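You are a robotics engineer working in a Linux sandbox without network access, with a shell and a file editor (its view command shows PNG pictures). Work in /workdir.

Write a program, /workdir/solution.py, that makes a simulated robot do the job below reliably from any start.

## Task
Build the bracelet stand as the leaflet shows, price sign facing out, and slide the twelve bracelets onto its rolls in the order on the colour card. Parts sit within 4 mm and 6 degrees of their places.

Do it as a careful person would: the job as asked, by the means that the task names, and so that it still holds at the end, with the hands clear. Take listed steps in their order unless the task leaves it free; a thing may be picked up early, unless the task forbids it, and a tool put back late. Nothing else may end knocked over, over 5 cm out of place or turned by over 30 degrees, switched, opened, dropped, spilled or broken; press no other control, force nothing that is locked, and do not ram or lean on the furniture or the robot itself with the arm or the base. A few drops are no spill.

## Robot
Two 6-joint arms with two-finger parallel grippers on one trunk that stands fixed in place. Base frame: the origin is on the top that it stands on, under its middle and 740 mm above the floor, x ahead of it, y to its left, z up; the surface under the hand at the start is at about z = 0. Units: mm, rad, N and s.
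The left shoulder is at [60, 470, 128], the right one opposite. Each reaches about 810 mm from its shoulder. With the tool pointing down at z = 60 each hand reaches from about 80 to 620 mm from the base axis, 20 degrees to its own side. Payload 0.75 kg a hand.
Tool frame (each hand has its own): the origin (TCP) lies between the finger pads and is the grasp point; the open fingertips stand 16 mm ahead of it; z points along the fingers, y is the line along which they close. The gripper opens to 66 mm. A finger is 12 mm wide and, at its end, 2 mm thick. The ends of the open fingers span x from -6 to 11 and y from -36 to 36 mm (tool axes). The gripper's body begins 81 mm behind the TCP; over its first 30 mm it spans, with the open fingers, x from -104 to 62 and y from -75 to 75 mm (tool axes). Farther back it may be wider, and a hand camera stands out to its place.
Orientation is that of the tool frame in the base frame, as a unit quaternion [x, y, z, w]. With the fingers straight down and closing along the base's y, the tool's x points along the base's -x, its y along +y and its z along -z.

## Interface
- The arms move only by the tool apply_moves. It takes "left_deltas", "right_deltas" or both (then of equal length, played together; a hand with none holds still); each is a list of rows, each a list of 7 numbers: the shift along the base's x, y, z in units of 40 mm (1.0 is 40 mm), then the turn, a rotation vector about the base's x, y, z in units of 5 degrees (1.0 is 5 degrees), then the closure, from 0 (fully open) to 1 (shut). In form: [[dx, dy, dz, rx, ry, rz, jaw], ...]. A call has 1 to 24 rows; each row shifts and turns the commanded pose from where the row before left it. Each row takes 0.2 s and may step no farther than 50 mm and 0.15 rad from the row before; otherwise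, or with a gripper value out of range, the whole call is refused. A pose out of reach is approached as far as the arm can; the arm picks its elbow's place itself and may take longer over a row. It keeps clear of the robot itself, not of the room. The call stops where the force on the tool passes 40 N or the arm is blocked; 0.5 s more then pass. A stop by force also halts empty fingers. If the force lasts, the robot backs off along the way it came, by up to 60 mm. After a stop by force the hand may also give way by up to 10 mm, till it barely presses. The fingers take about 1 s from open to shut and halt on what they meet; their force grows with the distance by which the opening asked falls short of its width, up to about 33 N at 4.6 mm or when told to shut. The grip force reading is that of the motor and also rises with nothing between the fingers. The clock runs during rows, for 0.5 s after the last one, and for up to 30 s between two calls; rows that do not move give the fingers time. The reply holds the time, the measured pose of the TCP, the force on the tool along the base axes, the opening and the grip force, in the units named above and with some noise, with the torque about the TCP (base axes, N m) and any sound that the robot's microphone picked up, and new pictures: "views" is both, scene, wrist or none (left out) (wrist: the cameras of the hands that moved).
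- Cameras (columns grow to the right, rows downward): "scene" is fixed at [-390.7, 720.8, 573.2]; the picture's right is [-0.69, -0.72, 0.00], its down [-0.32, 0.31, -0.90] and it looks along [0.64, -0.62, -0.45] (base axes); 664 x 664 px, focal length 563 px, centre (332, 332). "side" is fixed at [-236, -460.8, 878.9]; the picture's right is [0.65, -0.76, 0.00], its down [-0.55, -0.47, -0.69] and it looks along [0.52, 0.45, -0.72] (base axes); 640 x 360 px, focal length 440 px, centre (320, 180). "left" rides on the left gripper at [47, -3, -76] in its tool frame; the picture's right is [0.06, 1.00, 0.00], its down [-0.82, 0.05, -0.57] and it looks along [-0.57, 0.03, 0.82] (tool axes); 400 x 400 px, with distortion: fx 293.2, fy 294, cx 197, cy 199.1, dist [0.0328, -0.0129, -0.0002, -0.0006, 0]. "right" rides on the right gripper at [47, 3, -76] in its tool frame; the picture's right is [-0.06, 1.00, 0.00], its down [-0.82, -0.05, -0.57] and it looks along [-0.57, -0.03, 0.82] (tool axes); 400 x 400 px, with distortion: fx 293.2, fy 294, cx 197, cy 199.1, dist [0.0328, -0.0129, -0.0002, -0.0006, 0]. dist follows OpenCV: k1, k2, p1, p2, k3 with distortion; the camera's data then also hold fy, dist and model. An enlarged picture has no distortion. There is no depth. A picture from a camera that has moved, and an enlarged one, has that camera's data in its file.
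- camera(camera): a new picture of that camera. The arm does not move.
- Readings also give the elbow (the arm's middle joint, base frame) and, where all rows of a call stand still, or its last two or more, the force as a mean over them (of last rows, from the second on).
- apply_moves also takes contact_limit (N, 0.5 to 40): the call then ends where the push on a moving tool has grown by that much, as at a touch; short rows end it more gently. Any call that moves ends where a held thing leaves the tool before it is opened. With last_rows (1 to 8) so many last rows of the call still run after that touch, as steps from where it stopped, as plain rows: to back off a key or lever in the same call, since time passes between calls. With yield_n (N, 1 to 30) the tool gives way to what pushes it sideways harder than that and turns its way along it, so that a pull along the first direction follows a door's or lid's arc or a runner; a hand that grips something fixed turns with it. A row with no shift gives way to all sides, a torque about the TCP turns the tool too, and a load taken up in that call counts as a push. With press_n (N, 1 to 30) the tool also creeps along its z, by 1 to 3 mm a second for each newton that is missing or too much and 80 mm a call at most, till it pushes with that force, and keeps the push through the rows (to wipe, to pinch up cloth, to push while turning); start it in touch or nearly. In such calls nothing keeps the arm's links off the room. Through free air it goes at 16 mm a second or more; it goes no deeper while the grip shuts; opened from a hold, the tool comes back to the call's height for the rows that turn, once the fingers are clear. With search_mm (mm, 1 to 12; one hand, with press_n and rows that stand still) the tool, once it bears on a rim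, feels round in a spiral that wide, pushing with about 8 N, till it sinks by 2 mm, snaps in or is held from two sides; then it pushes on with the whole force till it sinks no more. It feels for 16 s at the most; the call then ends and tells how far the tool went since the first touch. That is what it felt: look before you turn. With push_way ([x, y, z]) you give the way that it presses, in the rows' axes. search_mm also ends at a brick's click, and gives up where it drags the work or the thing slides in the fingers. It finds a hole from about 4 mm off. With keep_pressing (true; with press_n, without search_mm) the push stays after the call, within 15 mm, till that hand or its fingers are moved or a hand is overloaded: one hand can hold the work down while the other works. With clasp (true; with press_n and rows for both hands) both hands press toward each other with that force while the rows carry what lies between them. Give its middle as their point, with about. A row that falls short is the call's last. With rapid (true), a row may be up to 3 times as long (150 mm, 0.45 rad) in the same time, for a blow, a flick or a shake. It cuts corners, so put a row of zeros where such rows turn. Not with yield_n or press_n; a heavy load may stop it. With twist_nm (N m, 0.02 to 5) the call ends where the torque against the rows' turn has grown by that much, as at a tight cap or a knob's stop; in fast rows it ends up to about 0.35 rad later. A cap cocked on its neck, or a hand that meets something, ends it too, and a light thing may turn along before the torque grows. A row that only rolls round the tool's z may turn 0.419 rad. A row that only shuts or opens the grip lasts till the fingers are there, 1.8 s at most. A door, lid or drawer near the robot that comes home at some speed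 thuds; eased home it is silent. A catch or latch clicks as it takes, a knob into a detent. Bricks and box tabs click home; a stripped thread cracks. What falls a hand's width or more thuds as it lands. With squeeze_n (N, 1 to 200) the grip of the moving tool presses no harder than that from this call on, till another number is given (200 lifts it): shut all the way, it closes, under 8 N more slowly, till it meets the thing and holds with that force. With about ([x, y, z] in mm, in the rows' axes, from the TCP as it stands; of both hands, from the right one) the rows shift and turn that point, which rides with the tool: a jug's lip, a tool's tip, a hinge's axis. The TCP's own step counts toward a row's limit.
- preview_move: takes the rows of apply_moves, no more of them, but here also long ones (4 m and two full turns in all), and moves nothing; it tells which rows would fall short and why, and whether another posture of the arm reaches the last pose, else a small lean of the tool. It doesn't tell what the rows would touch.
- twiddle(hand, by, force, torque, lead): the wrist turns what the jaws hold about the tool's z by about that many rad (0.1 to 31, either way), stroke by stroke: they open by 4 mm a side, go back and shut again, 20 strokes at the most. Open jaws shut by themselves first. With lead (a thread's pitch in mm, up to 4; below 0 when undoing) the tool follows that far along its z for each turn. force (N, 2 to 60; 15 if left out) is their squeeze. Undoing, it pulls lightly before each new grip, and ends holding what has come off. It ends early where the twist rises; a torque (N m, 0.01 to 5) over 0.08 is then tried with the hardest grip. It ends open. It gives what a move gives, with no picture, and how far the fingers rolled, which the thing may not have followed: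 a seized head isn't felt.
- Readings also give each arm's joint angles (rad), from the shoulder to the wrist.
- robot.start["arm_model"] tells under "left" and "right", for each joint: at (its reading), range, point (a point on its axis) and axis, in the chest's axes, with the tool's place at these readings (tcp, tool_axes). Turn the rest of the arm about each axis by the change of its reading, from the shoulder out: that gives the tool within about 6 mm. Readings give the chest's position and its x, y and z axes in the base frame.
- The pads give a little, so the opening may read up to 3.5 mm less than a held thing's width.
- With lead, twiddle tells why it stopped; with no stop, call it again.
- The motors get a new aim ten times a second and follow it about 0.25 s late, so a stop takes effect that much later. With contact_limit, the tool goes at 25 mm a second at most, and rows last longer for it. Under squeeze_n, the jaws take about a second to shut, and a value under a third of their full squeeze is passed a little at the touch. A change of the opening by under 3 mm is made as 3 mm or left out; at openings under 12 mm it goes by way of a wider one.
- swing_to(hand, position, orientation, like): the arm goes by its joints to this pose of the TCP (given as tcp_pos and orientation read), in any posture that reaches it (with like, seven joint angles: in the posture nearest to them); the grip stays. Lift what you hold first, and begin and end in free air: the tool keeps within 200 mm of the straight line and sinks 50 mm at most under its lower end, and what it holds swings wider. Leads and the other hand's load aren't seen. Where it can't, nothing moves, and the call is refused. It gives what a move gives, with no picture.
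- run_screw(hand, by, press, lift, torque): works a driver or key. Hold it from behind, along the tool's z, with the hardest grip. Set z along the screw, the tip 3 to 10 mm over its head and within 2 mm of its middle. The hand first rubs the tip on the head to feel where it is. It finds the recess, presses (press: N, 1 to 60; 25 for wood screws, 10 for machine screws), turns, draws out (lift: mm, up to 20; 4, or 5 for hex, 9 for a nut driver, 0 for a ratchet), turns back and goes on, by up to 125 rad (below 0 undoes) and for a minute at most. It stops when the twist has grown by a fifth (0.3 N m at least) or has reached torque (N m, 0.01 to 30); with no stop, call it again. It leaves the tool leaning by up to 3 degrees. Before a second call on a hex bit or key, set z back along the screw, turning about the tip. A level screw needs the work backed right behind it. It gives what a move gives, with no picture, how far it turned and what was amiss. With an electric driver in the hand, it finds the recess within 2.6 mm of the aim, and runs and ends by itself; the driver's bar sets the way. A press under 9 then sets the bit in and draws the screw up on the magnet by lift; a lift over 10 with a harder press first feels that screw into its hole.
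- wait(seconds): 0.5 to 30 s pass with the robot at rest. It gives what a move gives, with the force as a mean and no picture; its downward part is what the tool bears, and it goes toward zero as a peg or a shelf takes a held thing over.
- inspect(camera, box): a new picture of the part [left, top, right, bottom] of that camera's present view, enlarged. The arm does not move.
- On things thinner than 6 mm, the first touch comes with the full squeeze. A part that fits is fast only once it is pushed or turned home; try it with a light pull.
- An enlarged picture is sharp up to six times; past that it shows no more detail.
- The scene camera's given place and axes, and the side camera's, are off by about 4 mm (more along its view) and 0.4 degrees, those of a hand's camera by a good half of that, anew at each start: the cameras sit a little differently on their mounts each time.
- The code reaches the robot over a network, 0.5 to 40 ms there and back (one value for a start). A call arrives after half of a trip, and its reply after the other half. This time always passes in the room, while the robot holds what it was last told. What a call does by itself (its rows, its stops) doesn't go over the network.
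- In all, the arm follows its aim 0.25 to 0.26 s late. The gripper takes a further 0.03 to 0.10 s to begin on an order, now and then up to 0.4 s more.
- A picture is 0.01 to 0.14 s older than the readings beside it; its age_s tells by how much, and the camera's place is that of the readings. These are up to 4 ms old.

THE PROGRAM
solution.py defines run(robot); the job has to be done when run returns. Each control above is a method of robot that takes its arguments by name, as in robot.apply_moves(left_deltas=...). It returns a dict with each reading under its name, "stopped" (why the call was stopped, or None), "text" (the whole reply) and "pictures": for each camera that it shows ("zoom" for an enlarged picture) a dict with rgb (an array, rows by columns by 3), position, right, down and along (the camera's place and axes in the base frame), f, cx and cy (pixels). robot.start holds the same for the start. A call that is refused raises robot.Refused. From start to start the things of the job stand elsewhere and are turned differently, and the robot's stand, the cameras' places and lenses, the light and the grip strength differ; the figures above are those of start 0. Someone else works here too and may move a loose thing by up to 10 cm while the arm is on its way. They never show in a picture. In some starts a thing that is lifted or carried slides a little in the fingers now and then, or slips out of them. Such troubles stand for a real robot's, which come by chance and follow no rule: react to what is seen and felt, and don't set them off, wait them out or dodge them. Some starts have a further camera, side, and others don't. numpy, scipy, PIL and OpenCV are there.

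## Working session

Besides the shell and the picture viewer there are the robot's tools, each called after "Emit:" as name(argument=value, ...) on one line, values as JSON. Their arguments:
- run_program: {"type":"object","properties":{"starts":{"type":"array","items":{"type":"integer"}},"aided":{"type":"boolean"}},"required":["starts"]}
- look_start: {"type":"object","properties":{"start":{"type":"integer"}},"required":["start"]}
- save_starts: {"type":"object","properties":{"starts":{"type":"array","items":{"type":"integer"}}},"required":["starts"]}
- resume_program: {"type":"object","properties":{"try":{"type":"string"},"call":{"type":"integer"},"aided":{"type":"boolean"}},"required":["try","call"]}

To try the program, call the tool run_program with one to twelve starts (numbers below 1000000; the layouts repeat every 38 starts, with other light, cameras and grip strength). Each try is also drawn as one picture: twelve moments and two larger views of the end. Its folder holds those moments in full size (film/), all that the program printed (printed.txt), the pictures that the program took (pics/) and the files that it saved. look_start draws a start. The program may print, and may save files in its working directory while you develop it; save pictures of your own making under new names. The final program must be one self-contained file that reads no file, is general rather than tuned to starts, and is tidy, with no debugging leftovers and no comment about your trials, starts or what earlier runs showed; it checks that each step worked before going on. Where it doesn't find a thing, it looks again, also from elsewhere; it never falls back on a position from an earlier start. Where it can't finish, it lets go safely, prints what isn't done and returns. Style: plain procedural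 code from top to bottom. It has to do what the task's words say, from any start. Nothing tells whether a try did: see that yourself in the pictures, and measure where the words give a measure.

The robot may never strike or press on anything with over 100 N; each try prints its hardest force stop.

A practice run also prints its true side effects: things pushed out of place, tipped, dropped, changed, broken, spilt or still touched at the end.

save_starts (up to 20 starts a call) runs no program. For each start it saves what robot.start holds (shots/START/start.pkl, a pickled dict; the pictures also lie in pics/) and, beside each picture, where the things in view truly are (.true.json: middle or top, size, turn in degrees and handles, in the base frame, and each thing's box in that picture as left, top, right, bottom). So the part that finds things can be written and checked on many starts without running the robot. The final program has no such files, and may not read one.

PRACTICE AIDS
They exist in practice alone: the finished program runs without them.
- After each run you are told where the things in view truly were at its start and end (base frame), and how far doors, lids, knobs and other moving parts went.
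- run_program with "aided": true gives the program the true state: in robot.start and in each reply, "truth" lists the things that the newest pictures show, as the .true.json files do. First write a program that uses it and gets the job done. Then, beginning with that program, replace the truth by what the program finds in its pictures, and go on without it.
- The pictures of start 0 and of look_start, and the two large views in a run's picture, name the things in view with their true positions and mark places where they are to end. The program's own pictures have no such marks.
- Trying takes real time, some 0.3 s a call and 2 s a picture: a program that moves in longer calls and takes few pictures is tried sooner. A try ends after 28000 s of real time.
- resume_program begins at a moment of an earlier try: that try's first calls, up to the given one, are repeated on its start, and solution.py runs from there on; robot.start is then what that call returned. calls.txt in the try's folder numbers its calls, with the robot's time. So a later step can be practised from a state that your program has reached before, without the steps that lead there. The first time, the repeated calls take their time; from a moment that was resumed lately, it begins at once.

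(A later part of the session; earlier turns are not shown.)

Emit:
run_program(starts=[28,29,30,31,32])

```text
start 28: the program ran to its end; ended at 1675 s after 751 calls; force stops 0; side effects: none; picture: runs/049_start28/film.png
truly, at the start (base frame, mm): weighted stand base middle [310.0, -11.0, 15.0], turned -99.0 degrees; short oak post middle [537.0, 202.0, 57.0], turned -97.0 degrees; velvet roll middle [388.0, -268.0, 21.0], turned -85.0 degrees; studded bracelet middle [301.0, 124.0, 10.0], turned 36.0 degrees; studded bracelet middle [181.0, 130.0, 10.0], turned 52.0 degrees; studded bracelet middle [497.0, 421.0, 10.0], turned 122.0 degrees; studded bracelet middle [303.0, -206.0, 32.0], turned -93.0 degrees; studded bracelet middle [139.0, -313.0, 10.0], turned 76.0 degrees; studded bracelet middle [150.0, -214.0, 10.0], turned 9.0 degrees; tall oak post middle [545.0, 265.0, 95.0], turned -97.0 degrees; velvet roll middle [462.0, -241.0, 21.0], turned -95.0 degrees; studded bracelet middle [143.0, 245.0, 10.0], turned 177.0 degrees; studded bracelet middle [495.0, 23.0, 10.0], turned -60.0 degrees; studded bracelet middle [385.0, 341.0, 10.0], turned 110.0 degrees; studded bracelet middle [345.0, -448.0, 10.0], turned -59.0 degrees; studded bracelet middle [444.0, 133.0, 10.0], turned 6.0 degrees
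truly, at the end (base frame, mm): weighted stand base middle [310.0, -11.0, 15.0], turned -99.0 degrees; short oak post middle [276.0, -5.0, 61.0], turned 170.0 degrees; velvet roll middle [276.0, -5.0, 116.0], turned -100.0 degrees; studded bracelet middle [288.0, 66.0, 109.0], turned 78.0 degrees; studded bracelet middle [284.0, 45.0, 109.0], turned 79.0 degrees; studded bracelet middle [280.0, 23.0, 109.0], turned 80.0 degrees; studded bracelet middle [271.0, -33.0, 109.0], turned -100.0 degrees; studded bracelet middle [267.0, -53.0, 109.0], turned -101.0 degrees; studded bracelet middle [263.0, -78.0, 109.0], turned -99.0 degrees; tall oak post middle [375.0, -22.0, 99.0], turned -99.0 degrees; velvet roll middle [374.0, -22.0, 191.0], turned -99.0 degrees; studded bracelet middle [386.0, 49.0, 184.0], turned 81.0 degrees; studded bracelet middle [383.0, 29.0, 184.0], turned -99.0 degrees; studded bracelet middle [379.0, 6.0, 184.0], turned 81.0 degrees; studded bracelet middle [370.0, -49.0, 184.0], turned -100.0 degrees; studded bracelet middle [366.0, -71.0, 184.0], turned -100.0 degrees
Moving the purple bracelet to a handier spot.
Trying again: the short post does not go in
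Moving the teal bracelet to a handier spot.
The stand is built.

start 29: the program ran to its end; ended at 1517 s after 674 calls; force stops 0; side effects: none; picture: runs/049_start29/film.png
truly, at the start (base frame, mm): weighted stand base middle [222.0, -93.0, 15.0], turned -125.0 degrees; short oak post middle [414.0, 140.0, 57.0], turned -62.0 degrees; velvet roll middle [373.0, -323.0, 21.0], turned -90.0 degrees; studded bracelet middle [424.0, 19.0, 10.0], turned 46.0 degrees; studded bracelet middle [508.0, 281.0, 10.0], turned 91.0 degrees; studded bracelet middle [375.0, 337.0, 10.0], turned -24.0 degrees; studded bracelet middle [429.0, -129.0, 10.0], turned -128.0 degrees; studded bracelet middle [284.0, -517.0, 10.0], turned 71.0 degrees; studded bracelet middle [626.0, -75.0, 10.0], turned -105.0 degrees; tall oak post middle [383.0, 197.0, 95.0], turned -62.0 degrees; velvet roll middle [463.0, -276.0, 21.0], turned -107.0 degrees; studded bracelet middle [147.0, 284.0, 10.0], turned -112.0 degrees; studded bracelet middle [542.0, 37.0, 10.0], turned 73.0 degrees; studded bracelet middle [519.0, 169.0, 10.0], turned 103.0 degrees; studded bracelet middle [93.0, -270.0, 10.0], turned 128.0 degrees; studded bracelet middle [201.0, -284.0, 10.0], turned -108.0 degrees
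truly, at the end (base frame, mm): weighted stand base middle [287.0, -80.0, 15.0], turned -101.0 degrees; short oak post middle [253.0, -74.0, 61.0], turned 169.0 degrees; velvet roll middle [253.0, -74.0, 116.0], turned -101.0 degrees; studded bracelet middle [266.0, -4.0, 109.0], turned 79.0 degrees; studded bracelet middle [262.0, -25.0, 109.0], turned 78.0 degrees; studded bracelet middle [258.0, -46.0, 109.0], turned 79.0 degrees; studded bracelet middle [247.0, -102.0, 109.0], turned -99.0 degrees; studded bracelet middle [243.0, -122.0, 109.0], turned -100.0 degrees; studded bracelet middle [239.0, -145.0, 109.0], turned -101.0 degrees; tall oak post middle [351.0, -92.0, 99.0], turned 170.0 degrees; velvet roll middle [351.0, -92.0, 191.0], turned -100.0 degrees; studded bracelet middle [364.0, -20.0, 184.0], turned 80.0 degrees; studded bracelet middle [360.0, -42.0, 184.0], turned 80.0 degrees; studded bracelet middle [356.0, -64.0, 184.0], turned 80.0 degrees; studded bracelet middle [346.0, -120.0, 184.0], turned -100.0 degrees; studded bracelet middle [342.0, -140.0, 184.0], turned -101.0 degrees
Looking for the base
The stand is built.

start 30: the program ran to its end; ended at 1562 s after 705 calls; force stops 0; side effects: none; picture: runs/049_start30/film.png
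truly, at the start (base frame, mm): weighted stand base middle [345.0, 50.0, 15.0], turned -90.0 degrees; short oak post middle [490.0, 284.0, 57.0], turned -100.0 degrees; velvet roll middle [345.0, -200.0, 21.0], turned -90.0 degrees; studded bracelet middle [551.0, 157.0, 10.0], turned -120.0 degrees; studded bracelet middle [416.0, 188.0, 10.0], turned -4.0 degrees; studded bracelet middle [328.0, 179.0, 10.0], turned 24.0 degrees; studded bracelet middle [252.0, -370.0, 10.0], turned -38.0 degrees; studded bracelet middle [416.0, -62.0, 10.0], turned 147.0 degrees; studded bracelet middle [185.0, 13.0, 10.0], turned -136.0 degrees; tall oak post middle [501.0, 347.0, 95.0], turned -100.0 degrees; velvet roll middle [432.0, -201.0, 21.0], turned -89.0 degrees; studded bracelet middle [329.0, 431.0, 10.0], turned -124.0 degrees; studded bracelet middle [394.0, 295.0, 10.0], turned 93.0 degrees; studded bracelet middle [250.0, 457.0, 28.0], turned -48.0 degrees; studded bracelet middle [320.0, -64.0, 10.0], turned 24.0 degrees; studded bracelet middle [124.0, -255.0, 10.0], turned -176.0 degrees
truly, at the end (base frame, mm): weighted stand base middle [345.0, 50.0, 15.0], turned -90.0 degrees; short oak post middle [310.0, 50.0, 61.0], turned 180.0 degrees; velvet roll middle [310.0, 50.0, 116.0], turned -90.0 degrees; studded bracelet middle [310.0, 120.0, 109.0], turned 90.0 degrees; studded bracelet middle [310.0, 100.0, 109.0], turned 90.0 degrees; studded bracelet middle [310.0, 77.0, 109.0], turned 91.0 degrees; studded bracelet middle [310.0, 21.0, 109.0], turned -91.0 degrees; studded bracelet middle [410.0, 78.0, 184.0], turned 91.0 degrees; studded bracelet middle [309.0, -22.0, 109.0], turned -90.0 degrees; tall oak post middle [410.0, 50.0, 99.0], turned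 -179.0 degrees; velvet roll middle [410.0, 50.0, 191.0], turned -89.0 degrees; studded bracelet middle [409.0, 122.0, 184.0], turned 91.0 degrees; studded bracelet middle [409.0, 100.0, 184.0], turned 92.0 degrees; studded bracelet middle [310.0, 0.0, 109.0], turned 90.0 degrees; studded bracelet middle [411.0, 22.0, 184.0], turned -90.0 degrees; studded bracelet middle [411.0, 0.0, 184.0], turned -89.0 degrees
Moving the yellow bracelet to a handier spot.
Moving the green bracelet to a handier spot.
The stand is built.

start 31: the program ran to its end; ended at 1633 s after 723 calls; force stops 0; side effects: none; picture: runs/049_start31/film.png
truly, at the start (base frame, mm): weighted stand base middle [395.0, 0.0, 15.0], turned -90.0 degrees; short oak post middle [472.0, 270.0, 57.0], turned -81.0 degrees; velvet roll middle [413.0, -271.0, 21.0], turned -83.0 degrees; studded bracelet middle [628.0, 4.0, 10.0], turned -125.0 degrees; studded bracelet middle [415.0, 472.0, 10.0], turned -157.0 degrees; studded bracelet middle [238.0, 29.0, 10.0], turned 152.0 degrees; studded bracelet middle [307.0, -118.0, 10.0], turned 116.0 degrees; studded bracelet middle [347.0, -265.0, 28.0], turned 4.0 degrees; studded bracelet middle [120.0, -244.0, 10.0], turned 109.0 degrees; tall oak post middle [462.0, 333.0, 95.0], turned -81.0 degrees; velvet roll middle [491.0, -194.0, 21.0], turned 94.0 degrees; studded bracelet middle [559.0, 302.0, 10.0], turned 104.0 degrees; studded bracelet middle [373.0, 319.0, 10.0], turned -141.0 degrees; studded bracelet middle [298.0, 428.0, 10.0], turned 1.0 degrees; studded bracelet middle [368.0, -428.0, 10.0], turned -93.0 degrees; studded bracelet middle [119.0, -128.0, 10.0], turned -56.0 degrees
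truly, at the end (base frame, mm): weighted stand base middle [395.0, 0.0, 15.0], turned -90.0 degrees; short oak post middle [360.0, 0.0, 61.0], turned 180.0 degrees; velvet roll middle [360.0, 0.0, 116.0], turned -90.0 degrees; studded bracelet middle [360.0, 71.0, 109.0], turned 90.0 degrees; studded bracelet middle [360.0, 50.0, 109.0], turned 90.0 degrees; studded bracelet middle [360.0, 27.0, 109.0], turned 90.0 degrees; studded bracelet middle [360.0, -28.0, 109.0], turned -90.0 degrees; studded bracelet middle [360.0, -48.0, 109.0], turned 90.0 degrees; studded bracelet middle [359.0, -71.0, 109.0], turned -91.0 degrees; tall oak post middle [460.0, 0.0, 99.0], turned -90.0 degrees; velvet roll middle [460.0, 0.0, 191.0], turned 90.0 degrees; studded bracelet middle [460.0, 73.0, 184.0], turned 91.0 degrees; studded bracelet middle [460.0, 49.0, 184.0], turned 90.0 degrees; studded bracelet middle [460.0, 27.0, 184.0], turned 91.0 degrees; studded bracelet middle [460.0, -28.0, 184.0], turned -89.0 degrees; studded bracelet middle [460.0, -49.0, 184.0], turned -91.0 degrees
Moving the teal bracelet to a handier spot.
The stand is built.

start 32: the program ran to its end; ended at 1733 s after 814 calls; force stops 0; side effects: none; picture: runs/049_start32/film.png
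truly, at the start (base frame, mm): weighted stand base middle [455.0, 104.0, 15.0], turned 101.0 degrees; short oak post middle [523.0, 329.0, 57.0], turned -106.0 degrees; velvet roll middle [398.0, -150.0, 21.0], turned -90.0 degrees; studded bracelet middle [162.0, 358.0, 10.0], turned 110.0 degrees; studded bracelet middle [197.0, 460.0, 10.0], turned 126.0 degrees; studded bracelet middle [488.0, 242.0, 10.0], turned -79.0 degrees; studded bracelet middle [338.0, -179.0, 28.0], turned 170.0 degrees; studded bracelet middle [133.0, -78.0, 10.0], turned -51.0 degrees; studded bracelet middle [333.0, -25.0, 10.0], turned -97.0 degrees; tall oak post middle [540.0, 390.0, 95.0], turned -106.0 degrees; velvet roll middle [472.0, -113.0, 21.0], turned -96.0 degrees; studded bracelet middle [398.0, 277.0, 10.0], turned 32.0 degrees; studded bracelet middle [355.0, 395.0, 10.0], turned -121.0 degrees; studded bracelet middle [421.0, 380.0, 10.0], turned -100.0 degrees; studded bracelet middle [166.0, -299.0, 10.0], turned -109.0 degrees; studded bracelet middle [263.0, -342.0, 10.0], turned 54.0 degrees
truly, at the end (base frame, mm): weighted stand base middle [269.0, 2.0, 15.0], turned 130.0 degrees; short oak post middle [296.0, 24.0, 61.0], turned 39.0 degrees; velvet roll middle [219.0, -40.0, 191.0], turned 130.0 degrees; studded bracelet middle [186.0, 0.0, 184.0], turned 130.0 degrees; studded bracelet middle [173.0, 16.0, 184.0], turned 130.0 degrees; studded bracelet middle [202.0, -19.0, 184.0], turned 130.0 degrees; studded bracelet middle [264.0, -94.0, 184.0], turned 131.0 degrees; studded bracelet middle [237.0, -61.0, 184.0], turned -51.0 degrees; studded bracelet middle [251.0, 79.0, 109.0], turned 129.0 degrees; tall oak post middle [219.0, -40.0, 99.0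], turned -140.0 degrees; velvet roll middle [296.0, 24.0, 116.0], turned -51.0 degrees; studded bracelet middle [278.0, 46.0, 109.0], turned 131.0 degrees; studded bracelet middle [250.0, -76.0, 184.0], turned 129.0 degrees; studded bracelet middle [265.0, 62.0, 109.0], turned 129.0 degrees; studded bracelet middle [314.0, 2.0, 109.0], turned -52.0 degrees; studded bracelet middle [341.0, -31.0, 109.0], turned -52.0 degrees
Moving the purple bracelet to a handier spot.
Looking for the base
Moving the purple bracelet to a handier spot.
Moving the sign to a handier spot.
Moving the sign to a handier spot.
The stand is built.
```

Emit:
run_program(starts=[33,34,35,36,37])

```text
start 33: the program ran to its end; ended at 1704 s after 765 calls; force stops 0; side effects: none; picture: runs/050_start33/film.png
truly, at the start (base frame, mm): weighted stand base middle [395.0, 0.0, 15.0], turned -90.0 degrees; short oak post middle [375.0, 222.0, 57.0], turned -109.0 degrees; velvet roll middle [402.0, -269.0, 21.0], turned -96.0 degrees; studded bracelet middle [518.0, 261.0, 10.0], turned -172.0 degrees; studded bracelet middle [410.0, 130.0, 10.0], turned -112.0 degrees; studded bracelet middle [532.0, 170.0, 10.0], turned 61.0 degrees; studded bracelet middle [93.0, -173.0, 10.0], turned -158.0 degrees; studded bracelet middle [290.0, -295.0, 32.0], turned -90.0 degrees; studded bracelet middle [308.0, -391.0, 10.0], turned 127.0 degrees; tall oak post middle [396.0, 283.0, 95.0], turned -109.0 degrees; velvet roll middle [470.0, -250.0, 21.0], turned -90.0 degrees; studded bracelet middle [201.0, 31.0, 10.0], turned -134.0 degrees; studded bracelet middle [339.0, 405.0, 10.0], turned 34.0 degrees; studded bracelet middle [135.0, 298.0, 10.0], turned 45.0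 degrees; studded bracelet middle [132.0, -319.0, 10.0], turned 6.0 degrees; studded bracelet middle [234.0, -86.0, 10.0], turned -4.0 degrees
truly, at the end (base frame, mm): weighted stand base middle [395.0, 0.0, 15.0], turned -90.0 degrees; short oak post middle [360.0, 0.0, 61.0], turned 90.0 degrees; velvet roll middle [360.0, 0.0, 116.0], turned -89.0 degrees; studded bracelet middle [359.0, 72.0, 109.0], turned 91.0 degrees; studded bracelet middle [359.0, 48.0, 109.0], turned 88.0 degrees; studded bracelet middle [360.0, 27.0, 109.0], turned 89.0 degrees; studded bracelet middle [361.0, -28.0, 109.0], turned -88.0 degrees; studded bracelet middle [361.0, -50.0, 109.0], turned -89.0 degrees; studded bracelet middle [361.0, -71.0, 109.0], turned -89.0 degrees; tall oak post middle [460.0, 0.0, 99.0], turned -90.0 degrees; velvet roll middle [460.0, 0.0, 191.0], turned 90.0 degrees; studded bracelet middle [460.0, 72.0, 184.0], turned 90.0 degrees; studded bracelet middle [460.0, 50.0, 184.0], turned 90.0 degrees; studded bracelet middle [460.0, 27.0, 184.0], turned 90.0 degrees; studded bracelet middle [459.0, -27.0, 184.0], turned -91.0 degrees; studded bracelet middle [459.0, -49.0, 184.0], turned -90.0 degrees
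Moving the orange bracelet to a handier spot.
Trying again: the short post is not where it was
Looking for the short post
Trying again: the short post is not where it was
Trying again: the short post is not where it was
Looking for the short post
Trying again: the short post does not go in
Moving the roll to a handier spot.
Trying again: the roll is not where it was
Trying again: the roll is not where it was
Looking for the roll
The stand is built.

start 34: the program ran to its end; ended at 1975 s after 976 calls; force stops 1, the hardest at 40 N; side effects: none; picture: runs/050_start34/film.png
truly, at the start (base frame, mm): weighted stand base middle [400.0, 109.0, 15.0], turned -90.0 degrees; short oak post middle [529.0, 340.0, 57.0], turned -88.0 degrees; velvet roll middle [392.0, -156.0, 21.0], turned -87.0 degrees; studded bracelet middle [526.0, 227.0, 10.0], turned 148.0 degrees; studded bracelet middle [352.0, 416.0, 10.0], turned 150.0 degrees; studded bracelet middle [203.0, 488.0, 10.0], turned 13.0 degrees; studded bracelet middle [101.0, 38.0, 10.0], turned -135.0 degrees; studded bracelet middle [305.0, -165.0, 32.0], turned -93.0 degrees; studded bracelet middle [318.0, -343.0, 10.0], turned 61.0 degrees; tall oak post middle [527.0, 404.0, 95.0], turned -88.0 degrees; velvet roll middle [480.0, -123.0, 21.0], turned -91.0 degrees; studded bracelet middle [104.0, 284.0, 10.0], turned -81.0 degrees; studded bracelet middle [419.0, -20.0, 10.0], turned 6.0 degrees; studded bracelet middle [432.0, 414.0, 10.0], turned 40.0 degrees; studded bracelet middle [168.0, -154.0, 10.0], turned -30.0 degrees; studded bracelet middle [154.0, -260.0, 10.0], turned -151.0 degrees
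truly, at the end (base frame, mm): weighted stand base middle [400.0, 109.0, 15.0], turned -90.0 degrees; short oak post middle [365.0, 109.0, 61.0], turned 179.0 degrees; velvet roll middle [365.0, 109.0, 116.0], turned -91.0 degrees; studded bracelet middle [366.0, 181.0, 109.0], turned 89.0 degrees; studded bracelet middle [366.0, 159.0, 109.0], turned 90.0 degrees; studded bracelet middle [366.0, 137.0, 109.0], turned 90.0 degrees; studded bracelet middle [365.0, 82.0, 109.0], turned -91.0 degrees; studded bracelet middle [365.0, 60.0, 109.0], turned -90.0 degrees; studded bracelet middle [364.0, 37.0, 109.0], turned -91.0 degrees; tall oak post middle [465.0, 108.0, 99.0], turned -90.0 degrees; velvet roll middle [465.0, 108.0, 191.0], turned 90.0 degrees; studded bracelet middle [465.0, 181.0, 184.0], turned 90.0 degrees; studded bracelet middle [465.0, 157.0, 184.0], turned -90.0 degrees; studded bracelet middle [465.0, 136.0, 184.0], turned 89.0 degrees; studded bracelet middle [465.0, 81.0, 184.0], turned -91.0 degrees; studded bracelet middle [465.0, 58.0, 184.0], turned -89.0 degrees
Moving the teal bracelet to a handier spot.
Moving the purple bracelet to a handier spot.
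Looking for the short post
Trying again: the short post is not where it was
Looking for the short post
Trying again: the short post is nowhere to be seen
Looking for the short post
Trying again: the short post is not where it was
Looking for the short post
Trying again: the short post is nowhere to be seen
Looking for the short post
Trying again: the short post is nowhere to be seen
Looking for the short post
Moving the roll to a handier spot.
The stand is built.

start 35: the program ran to its end; ended at 1534 s after 695 calls; force stops 0; side effects: none; picture: runs/050_start35/film.png
truly, at the start (base frame, mm): weighted stand base middle [345.0, 50.0, 15.0], turned -90.0 degrees; short oak post middle [460.0, 188.0, 57.0], turned -94.0 degrees; velvet roll middle [351.0, -330.0, 21.0], turned 95.0 degrees; studded bracelet middle [323.0, 270.0, 10.0], turned 137.0 degrees; studded bracelet middle [383.0, 171.0, 10.0], turned 36.0 degrees; studded bracelet middle [120.0, 332.0, 10.0], turned 147.0 degrees; studded bracelet middle [359.0, -182.0, 10.0], turned -96.0 degrees; studded bracelet middle [84.0, -322.0, 10.0], turned -74.0 degrees; studded bracelet middle [41.0, -112.0, 10.0], turned -142.0 degrees; tall oak post middle [464.0, 252.0, 95.0], turned -94.0 degrees; velvet roll middle [447.0, -154.0, 21.0], turned -92.0 degrees; studded bracelet middle [427.0, 435.0, 10.0], turned 0.0 degrees; studded bracelet middle [282.0, 164.0, 10.0], turned -11.0 degrees; studded bracelet middle [76.0, 157.0, 10.0], turned 53.0 degrees; studded bracelet middle [217.0, -365.0, 10.0], turned 41.0 degrees; studded bracelet middle [362.0, -80.0, 10.0], turned -69.0 degrees
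truly, at the end (base frame, mm): weighted stand base middle [345.0, 50.0, 15.0], turned -90.0 degrees; short oak post middle [310.0, 50.0, 61.0], turned -90.0 degrees; velvet roll middle [310.0, 50.0, 116.0], turned 89.0 degrees; studded bracelet middle [311.0, 122.0, 109.0], turned 88.0 degrees; studded bracelet middle [311.0, 100.0, 109.0], turned 88.0 degrees; studded bracelet middle [310.0, 77.0, 109.0], turned 89.0 degrees; studded bracelet middle [309.0, 22.0, 109.0], turned -90.0 degrees; studded bracelet middle [309.0, 2.0, 109.0], turned -90.0 degrees; studded bracelet middle [308.0, -21.0, 109.0], turned -91.0 degrees; tall oak post middle [410.0, 50.0, 99.0], turned -89.0 degrees; velvet roll middle [410.0, 50.0, 191.0], turned -89.0 degrees; studded bracelet middle [409.0, 123.0, 184.0], turned 90.0 degrees; studded bracelet middle [410.0, 100.0, 184.0], turned 91.0 degrees; studded bracelet middle [410.0, 78.0, 184.0], turned 91.0 degrees; studded bracelet middle [411.0, 23.0, 184.0], turned -89.0 degrees; studded bracelet middle [411.0, 0.0, 184.0], turned -90.0 degrees
Moving the orange bracelet to a handier spot.
The stand is built.

start 36: the program ran to its end; ended at 1846 s after 818 calls; force stops 0; side effects: none; picture: runs/050_start36/film.png
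truly, at the start (base frame, mm): weighted stand base middle [429.0, 7.0, 15.0], turned 171.0 degrees; short oak post middle [549.0, 201.0, 57.0], turned -59.0 degrees; velvet roll middle [390.0, -231.0, 21.0], turned 80.0 degrees; studded bracelet middle [273.0, -61.0, 10.0], turned 133.0 degrees; studded bracelet middle [583.0, 50.0, 10.0], turned 134.0 degrees; studded bracelet middle [198.0, 364.0, 10.0], turned 135.0 degrees; studded bracelet middle [152.0, -187.0, 10.0], turned 21.0 degrees; studded bracelet middle [178.0, -324.0, 10.0], turned -78.0 degrees; studded bracelet middle [489.0, -158.0, 10.0], turned -173.0 degrees; tall oak post middle [516.0, 255.0, 95.0], turned -59.0 degrees; velvet roll middle [467.0, -313.0, 21.0], turned -92.0 degrees; studded bracelet middle [408.0, 227.0, 10.0], turned -103.0 degrees; studded bracelet middle [332.0, 349.0, 28.0], turned 44.0 degrees; studded bracelet middle [407.0, 324.0, 10.0], turned -100.0 degrees; studded bracelet middle [368.0, -408.0, 10.0], turned 77.0 degrees; studded bracelet middle [112.0, 28.0, 10.0], turned 142.0 degrees
truly, at the end (base frame, mm): weighted stand base middle [369.0, 14.0, 15.0], turned -143.0 degrees; short oak post middle [347.0, 41.0, 61.0], turned 127.0 degrees; velvet roll middle [348.0, 41.0, 116.0], turned 38.0 degrees; studded bracelet middle [370.0, -67.0, 184.0], turned -143.0 degrees; studded bracelet middle [387.0, 72.0, 109.0], turned 39.0 degrees; studded bracelet middle [369.0, 58.0, 109.0], turned 38.0 degrees; studded bracelet middle [326.0, 24.0, 109.0], turned -142.0 degrees; studded bracelet middle [309.0, 11.0, 109.0], turned -142.0 degrees; studded bracelet middle [448.0, -8.0, 184.0], turned 35.0 degrees; tall oak post middle [409.0, -38.0, 99.0], turned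 -52.0 degrees; velvet roll middle [409.0, -38.0, 191.0], turned -143.0 degrees; studded bracelet middle [466.0, 6.0, 184.0], turned 37.0 degrees; studded bracelet middle [292.0, -2.0, 109.0], turned -143.0 degrees; studded bracelet middle [431.0, -21.0, 184.0], turned 38.0 degrees; studded bracelet middle [387.0, -54.0, 184.0], turned -143.0 degrees; studded bracelet middle [404.0, 85.0, 109.0], turned 37.0 degrees
Looking for the base
Moving the purple bracelet to a handier spot.
The stand is built.

start 37: the program ran to its end; ended at 1678 s after 774 calls; force stops 0; side effects: none; picture: runs/050_start37/film.png
truly, at the start (base frame, mm): weighted stand base middle [383.0, -120.0, 15.0], turned -81.0 degrees; short oak post middle [546.0, 38.0, 57.0], turned -90.0 degrees; velvet roll middle [408.0, -339.0, 21.0], turned -90.0 degrees; studded bracelet middle [130.0, 21.0, 10.0], turned -130.0 degrees; studded bracelet middle [467.0, 11.0, 10.0], turned -87.0 degrees; studded bracelet middle [127.0, 149.0, 10.0], turned -39.0 degrees; studded bracelet middle [196.0, -376.0, 10.0], turned 55.0 degrees; studded bracelet middle [217.0, -521.0, 10.0], turned 161.0 degrees; studded bracelet middle [132.0, -178.0, 10.0], turned 59.0 degrees; tall oak post middle [545.0, 102.0, 95.0], turned -90.0 degrees; velvet roll middle [478.0, -360.0, 21.0], turned -92.0 degrees; studded bracelet middle [434.0, 205.0, 10.0], turned -105.0 degrees; studded bracelet middle [440.0, 113.0, 10.0], turned 118.0 degrees; studded bracelet middle [376.0, 5.0, 10.0], turned -1.0 degrees; studded bracelet middle [379.0, -517.0, 10.0], turned 65.0 degrees; studded bracelet middle [302.0, -519.0, 10.0], turned -76.0 degrees
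truly, at the end (base frame, mm): weighted stand base middle [383.0, -120.0, 15.0], turned -81.0 degrees; short oak post middle [348.0, -125.0, 61.0], turned -171.0 degrees; velvet roll middle [348.0, -125.0, 116.0], turned -81.0 degrees; studded bracelet middle [337.0, -55.0, 109.0], turned 99.0 degrees; studded bracelet middle [457.0, -182.0, 184.0], turned -82.0 degrees; studded bracelet middle [344.0, -97.0, 109.0], turned 99.0 degrees; studded bracelet middle [353.0, -153.0, 109.0], turned -80.0 degrees; studded bracelet middle [356.0, -174.0, 109.0], turned -80.0 degrees; studded bracelet middle [360.0, -197.0, 109.0], turned -81.0 degrees; tall oak post middle [447.0, -111.0, 99.0], turned -171.0 degrees; velvet roll middle [447.0, -111.0, 191.0], turned -82.0 degrees; studded bracelet middle [437.0, -38.0, 184.0], turned 98.0 degrees; studded bracelet middle [440.0, -62.0, 184.0], turned 98.0 degrees; studded bracelet middle [443.0, -83.0, 184.0], turned 98.0 degrees; studded bracelet middle [451.0, -139.0, 184.0], turned -83.0 degrees; studded bracelet middle [453.0, -159.0, 184.0], turned -82.0 degrees
Moving the orange bracelet to a handier spot.
Trying again: the tall post does not go in
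Trying again: the roll is not where it was
Looking for the roll
Moving the orange bracelet to a handier spot.
Moving the sign to a handier spot.
The stand is built.
```

```bash
cd /workdir; cat tmp/ends.py; ls runs/050_start34 runs/050_start34/film; cat runs/050_start34/printed.txt | head -30; grep -n -i "stop" runs/050_start34/calls.txt | head; sed -n 1,3p runs/050_start34/calls.txt | cut -c1-200
```

```text
import sys,glob,os,cv2,numpy as np
# last two enlarged pictures of each run
tiles=[]
for d in sorted(glob.glob('/workdir/runs/%s*'%sys.argv[1])):
    fs=sorted(glob.glob(d+'/pics/*.png'),key=lambda f:int(os.path.basename(f).split('_')[0]))
    for f in fs[-2:]:
        im=cv2.resize(cv2.imread(f),(380,380),interpolation=cv2.INTER_AREA)
        cv2.putText(im,d.split('_')[-1],(4,16),0,.6,(0,255,255),2); tiles.append(im)
while len(tiles)%4: tiles.append(tiles[0]*0)
cv2.imwrite('/workdir/tmp/o.png',np.vstack([np.hstack(tiles[i:i+4]) for i in range(0,len(tiles),4)]))
runs/050_start34:
calls.txt
film
film.png
pics
printed.txt
solution.py

runs/050_start34/film:
00_0s.png
01_52s.png
02_103s.png
03_198s.png
04_312s.png
05_486s.png
06_670s.png
07_924s.png
08_1137s.png
09_1408s.png
10_1645s.png
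11_1975s.png
Moving the teal bracelet to a handier spot.
Moving the purple bracelet to a handier spot.
Looking for the short post
Trying again: the short post is not where it was
Looking for the short post
Trying again: the short post is nowhere to be seen
Looking for the short post
Trying again: the short post is not where it was
Looking for the short post
Trying again: the short post is nowhere to be seen
Looking for the short post
Trying again: the short post is nowhere to be seen
Looking for the short post
Moving the roll to a handier spot.
The stand is built.
1 1.6 s apply_moves
2 5.3 s apply_moves
3 5.3 s camera
```

View /workdir/runs/050_start34/film.png

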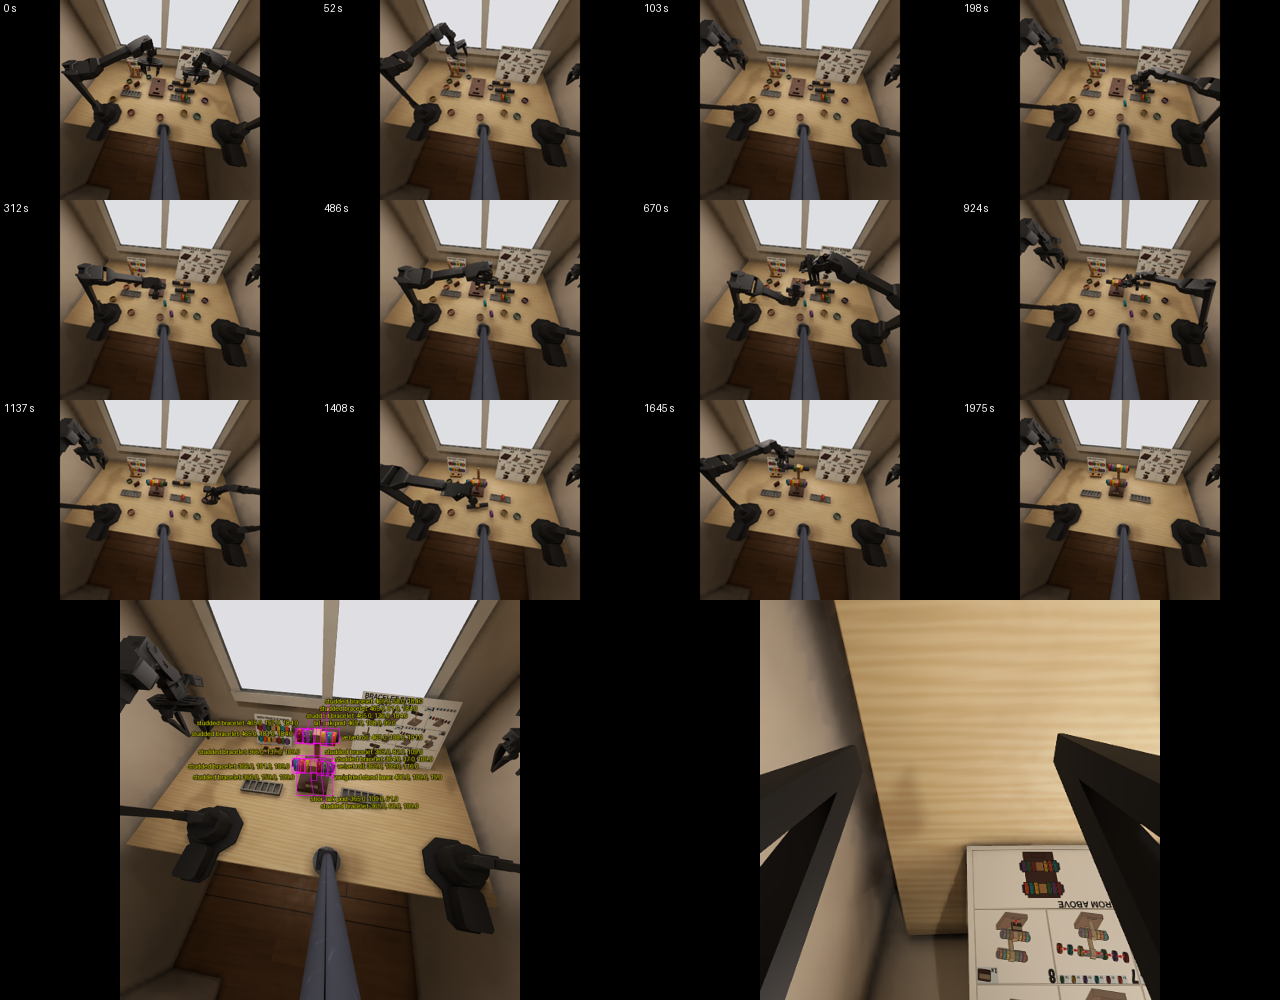

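```bash
cd /workdir; awk '{printf "%s:%s:%s ", $1,$2,substr($4,1,5)}' runs/050_start34/calls.txt | tr ' ' '\n' | sed -n 105,200p | tr '\n' ' '; echo; ls runs/050_start34/pics | grep png | sort -n | awk -F_ '$1>=105 && $1<=400' | tr '\n' ' '
```

```text
105:229.4:apply 106:230.6:apply 107:231.7:apply 108:233.3:apply 109:234.4:apply 110:236.4:apply 111:238.5:apply 112:246.4:apply 113:250.7:apply 114:253.5:apply 115:253.5:camer 116:256.1:apply 117:261.4:apply 118:262.6:apply 119:262.6:camer 120:263.9:apply 121:265.5:apply 122:266.6:apply 123:268.3:apply 124:270.0:apply 125:274.8:apply 126:280.4:apply 127:281.8:apply 128:281.8:inspe 129:285.4:apply 130:285.4:inspe 131:291.4:apply 132:295.5:apply 133:297.6:apply 134:299.4:apply 135:301.1:apply 136:302.8:apply 137:304.5:apply 138:306.2:apply 139:311.6:apply 140:316.9:apply 141:320.4:apply 142:321.7:apply 143:323.2:apply 144:324.0:apply 145:326.0:apply 146:329.5:apply 147:329.5:inspe 148:335.1:apply 149:336.8:apply 150:336.8:inspe 151:342.8:apply 152:348.1:apply 153:349.2:apply 154:349.2:inspe 155:355.1:apply 156:359.8:apply 157:359.8:inspe 158:365.5:apply 159:370.9:apply 160:372.8:apply 161:372.8:inspe 162:378.4:apply 163:379.4:apply 164:382.3:apply 165:382.3:camer 166:387.9:apply 167:387.9:camer 168:392.8:apply 169:392.8:camer 170:395.6:apply 171:395.6:camer 172:397.0:apply 173:398.4:apply 174:401.0:apply 175:401.0:camer 176:403.8:apply 177:403.8:camer 178:408.6:apply 179:408.6:camer 180:414.0:apply 181:415.3:apply 182:417.2:apply 183:420.8:apply 184:420.8:camer 185:420.8:camer 186:422.5:apply 187:422.5:camer 188:422.5:camer 189:424.7:apply 190:424.7:camer 191:424.7:camer 192:426.8:apply 193:426.8:camer 194:426.9:camer 195:429.0:apply 196:429.0:camer 197:429.0:camer 198:431.1:apply 199:431.2:camer 200:431.2:camer 
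107_right.png 111_right.png 141_left.png 146_left.png 156_zoom.png 158_zoom.png 178_zoom.png 181_zoom.png 186_zoom.png 189_zoom.png 194_zoom.png 198_left.png 200_left.png 203_left.png 205_left.png 209_left.png 211_left.png 213_left.png 219_left.png 220_right.png 222_left.png 223_right.png 225_left.png 226_right.png 228_left.png 229_right.png 231_left.png 232_right.png 234_left.png 235_right.png 237_left.png 238_right.png 242_left.png 243_right.png 245_left.png 246_right.png 248_left.png 249_right.png 251_left.png 252_right.png 254_left.png 255_right.png 257_left.png 258_right.png 260_left.png 261_right.png 267_left.png 269_left.png 272_left.png 274_left.png 278_left.png 281_left.png 284_left.png 288_left.png 289_right.png 291_left.png 292_right.png 294_left.png 295_right.png 297_left.png 298_right.png 301_left.png 302_right.png 304_left.png 305_right.png 307_left.png 308_right.png 311_left.png 312_right.png 314_left.png 315_right.png 317_left.png 318_right.png 320_left.png 321_right.png 323_left.png 324_right.png 326_left.png 327_right.png 329_left.png 330_right.png 336_left.png 339_left.png 342_left.png 347_left.png 348_right.png 350_left.png 351_right.png 353_left.png 354_right.png 356_left.png 357_right.png 359_left.png 360_right.png 362_left.png 363_right.png 365_left.png 366_right.png 369_left.png 370_right.png 372_left.png 373_right.png 375_left.png 376_right.png 379_left.png 380_right.png 382_left.png 383_right.png 385_left.png 386_right.png 388_left.png 389_right.png 394_left.png 396_left.png 399_left.png 
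```

```bash
cd /workdir; cat > tmp/sheet.py <<'E'
import sys,cv2,numpy as np
d=sys.argv[1]; cols=int(sys.argv[2]); s=int(sys.argv[3])
t=[]
for n in sys.argv[4:]:
    im=cv2.resize(cv2.imread(f'/workdir/runs/{d}/pics/{n}.png'),(s,s),interpolation=cv2.INTER_AREA)
    cv2.putText(im,n,(4,16),0,.6,(0,255,255),2); t.append(im)
while len(t)%cols: t.append(t[0]*0)
cv2.imwrite('/workdir/tmp/o.png',np.vstack([np.hstack(t[i:i+cols]) for i in range(0,len(t),cols)]))
E
python3 tmp/sheet.py 050_start34 4 330 141_left 146_left 156_zoom 158_zoom 178_zoom 181_zoom 186_zoom 189_zoom 194_zoom 198_left 200_left 203_left 205_left 209_left 211_left 213_left
```

```text
(no output)
```

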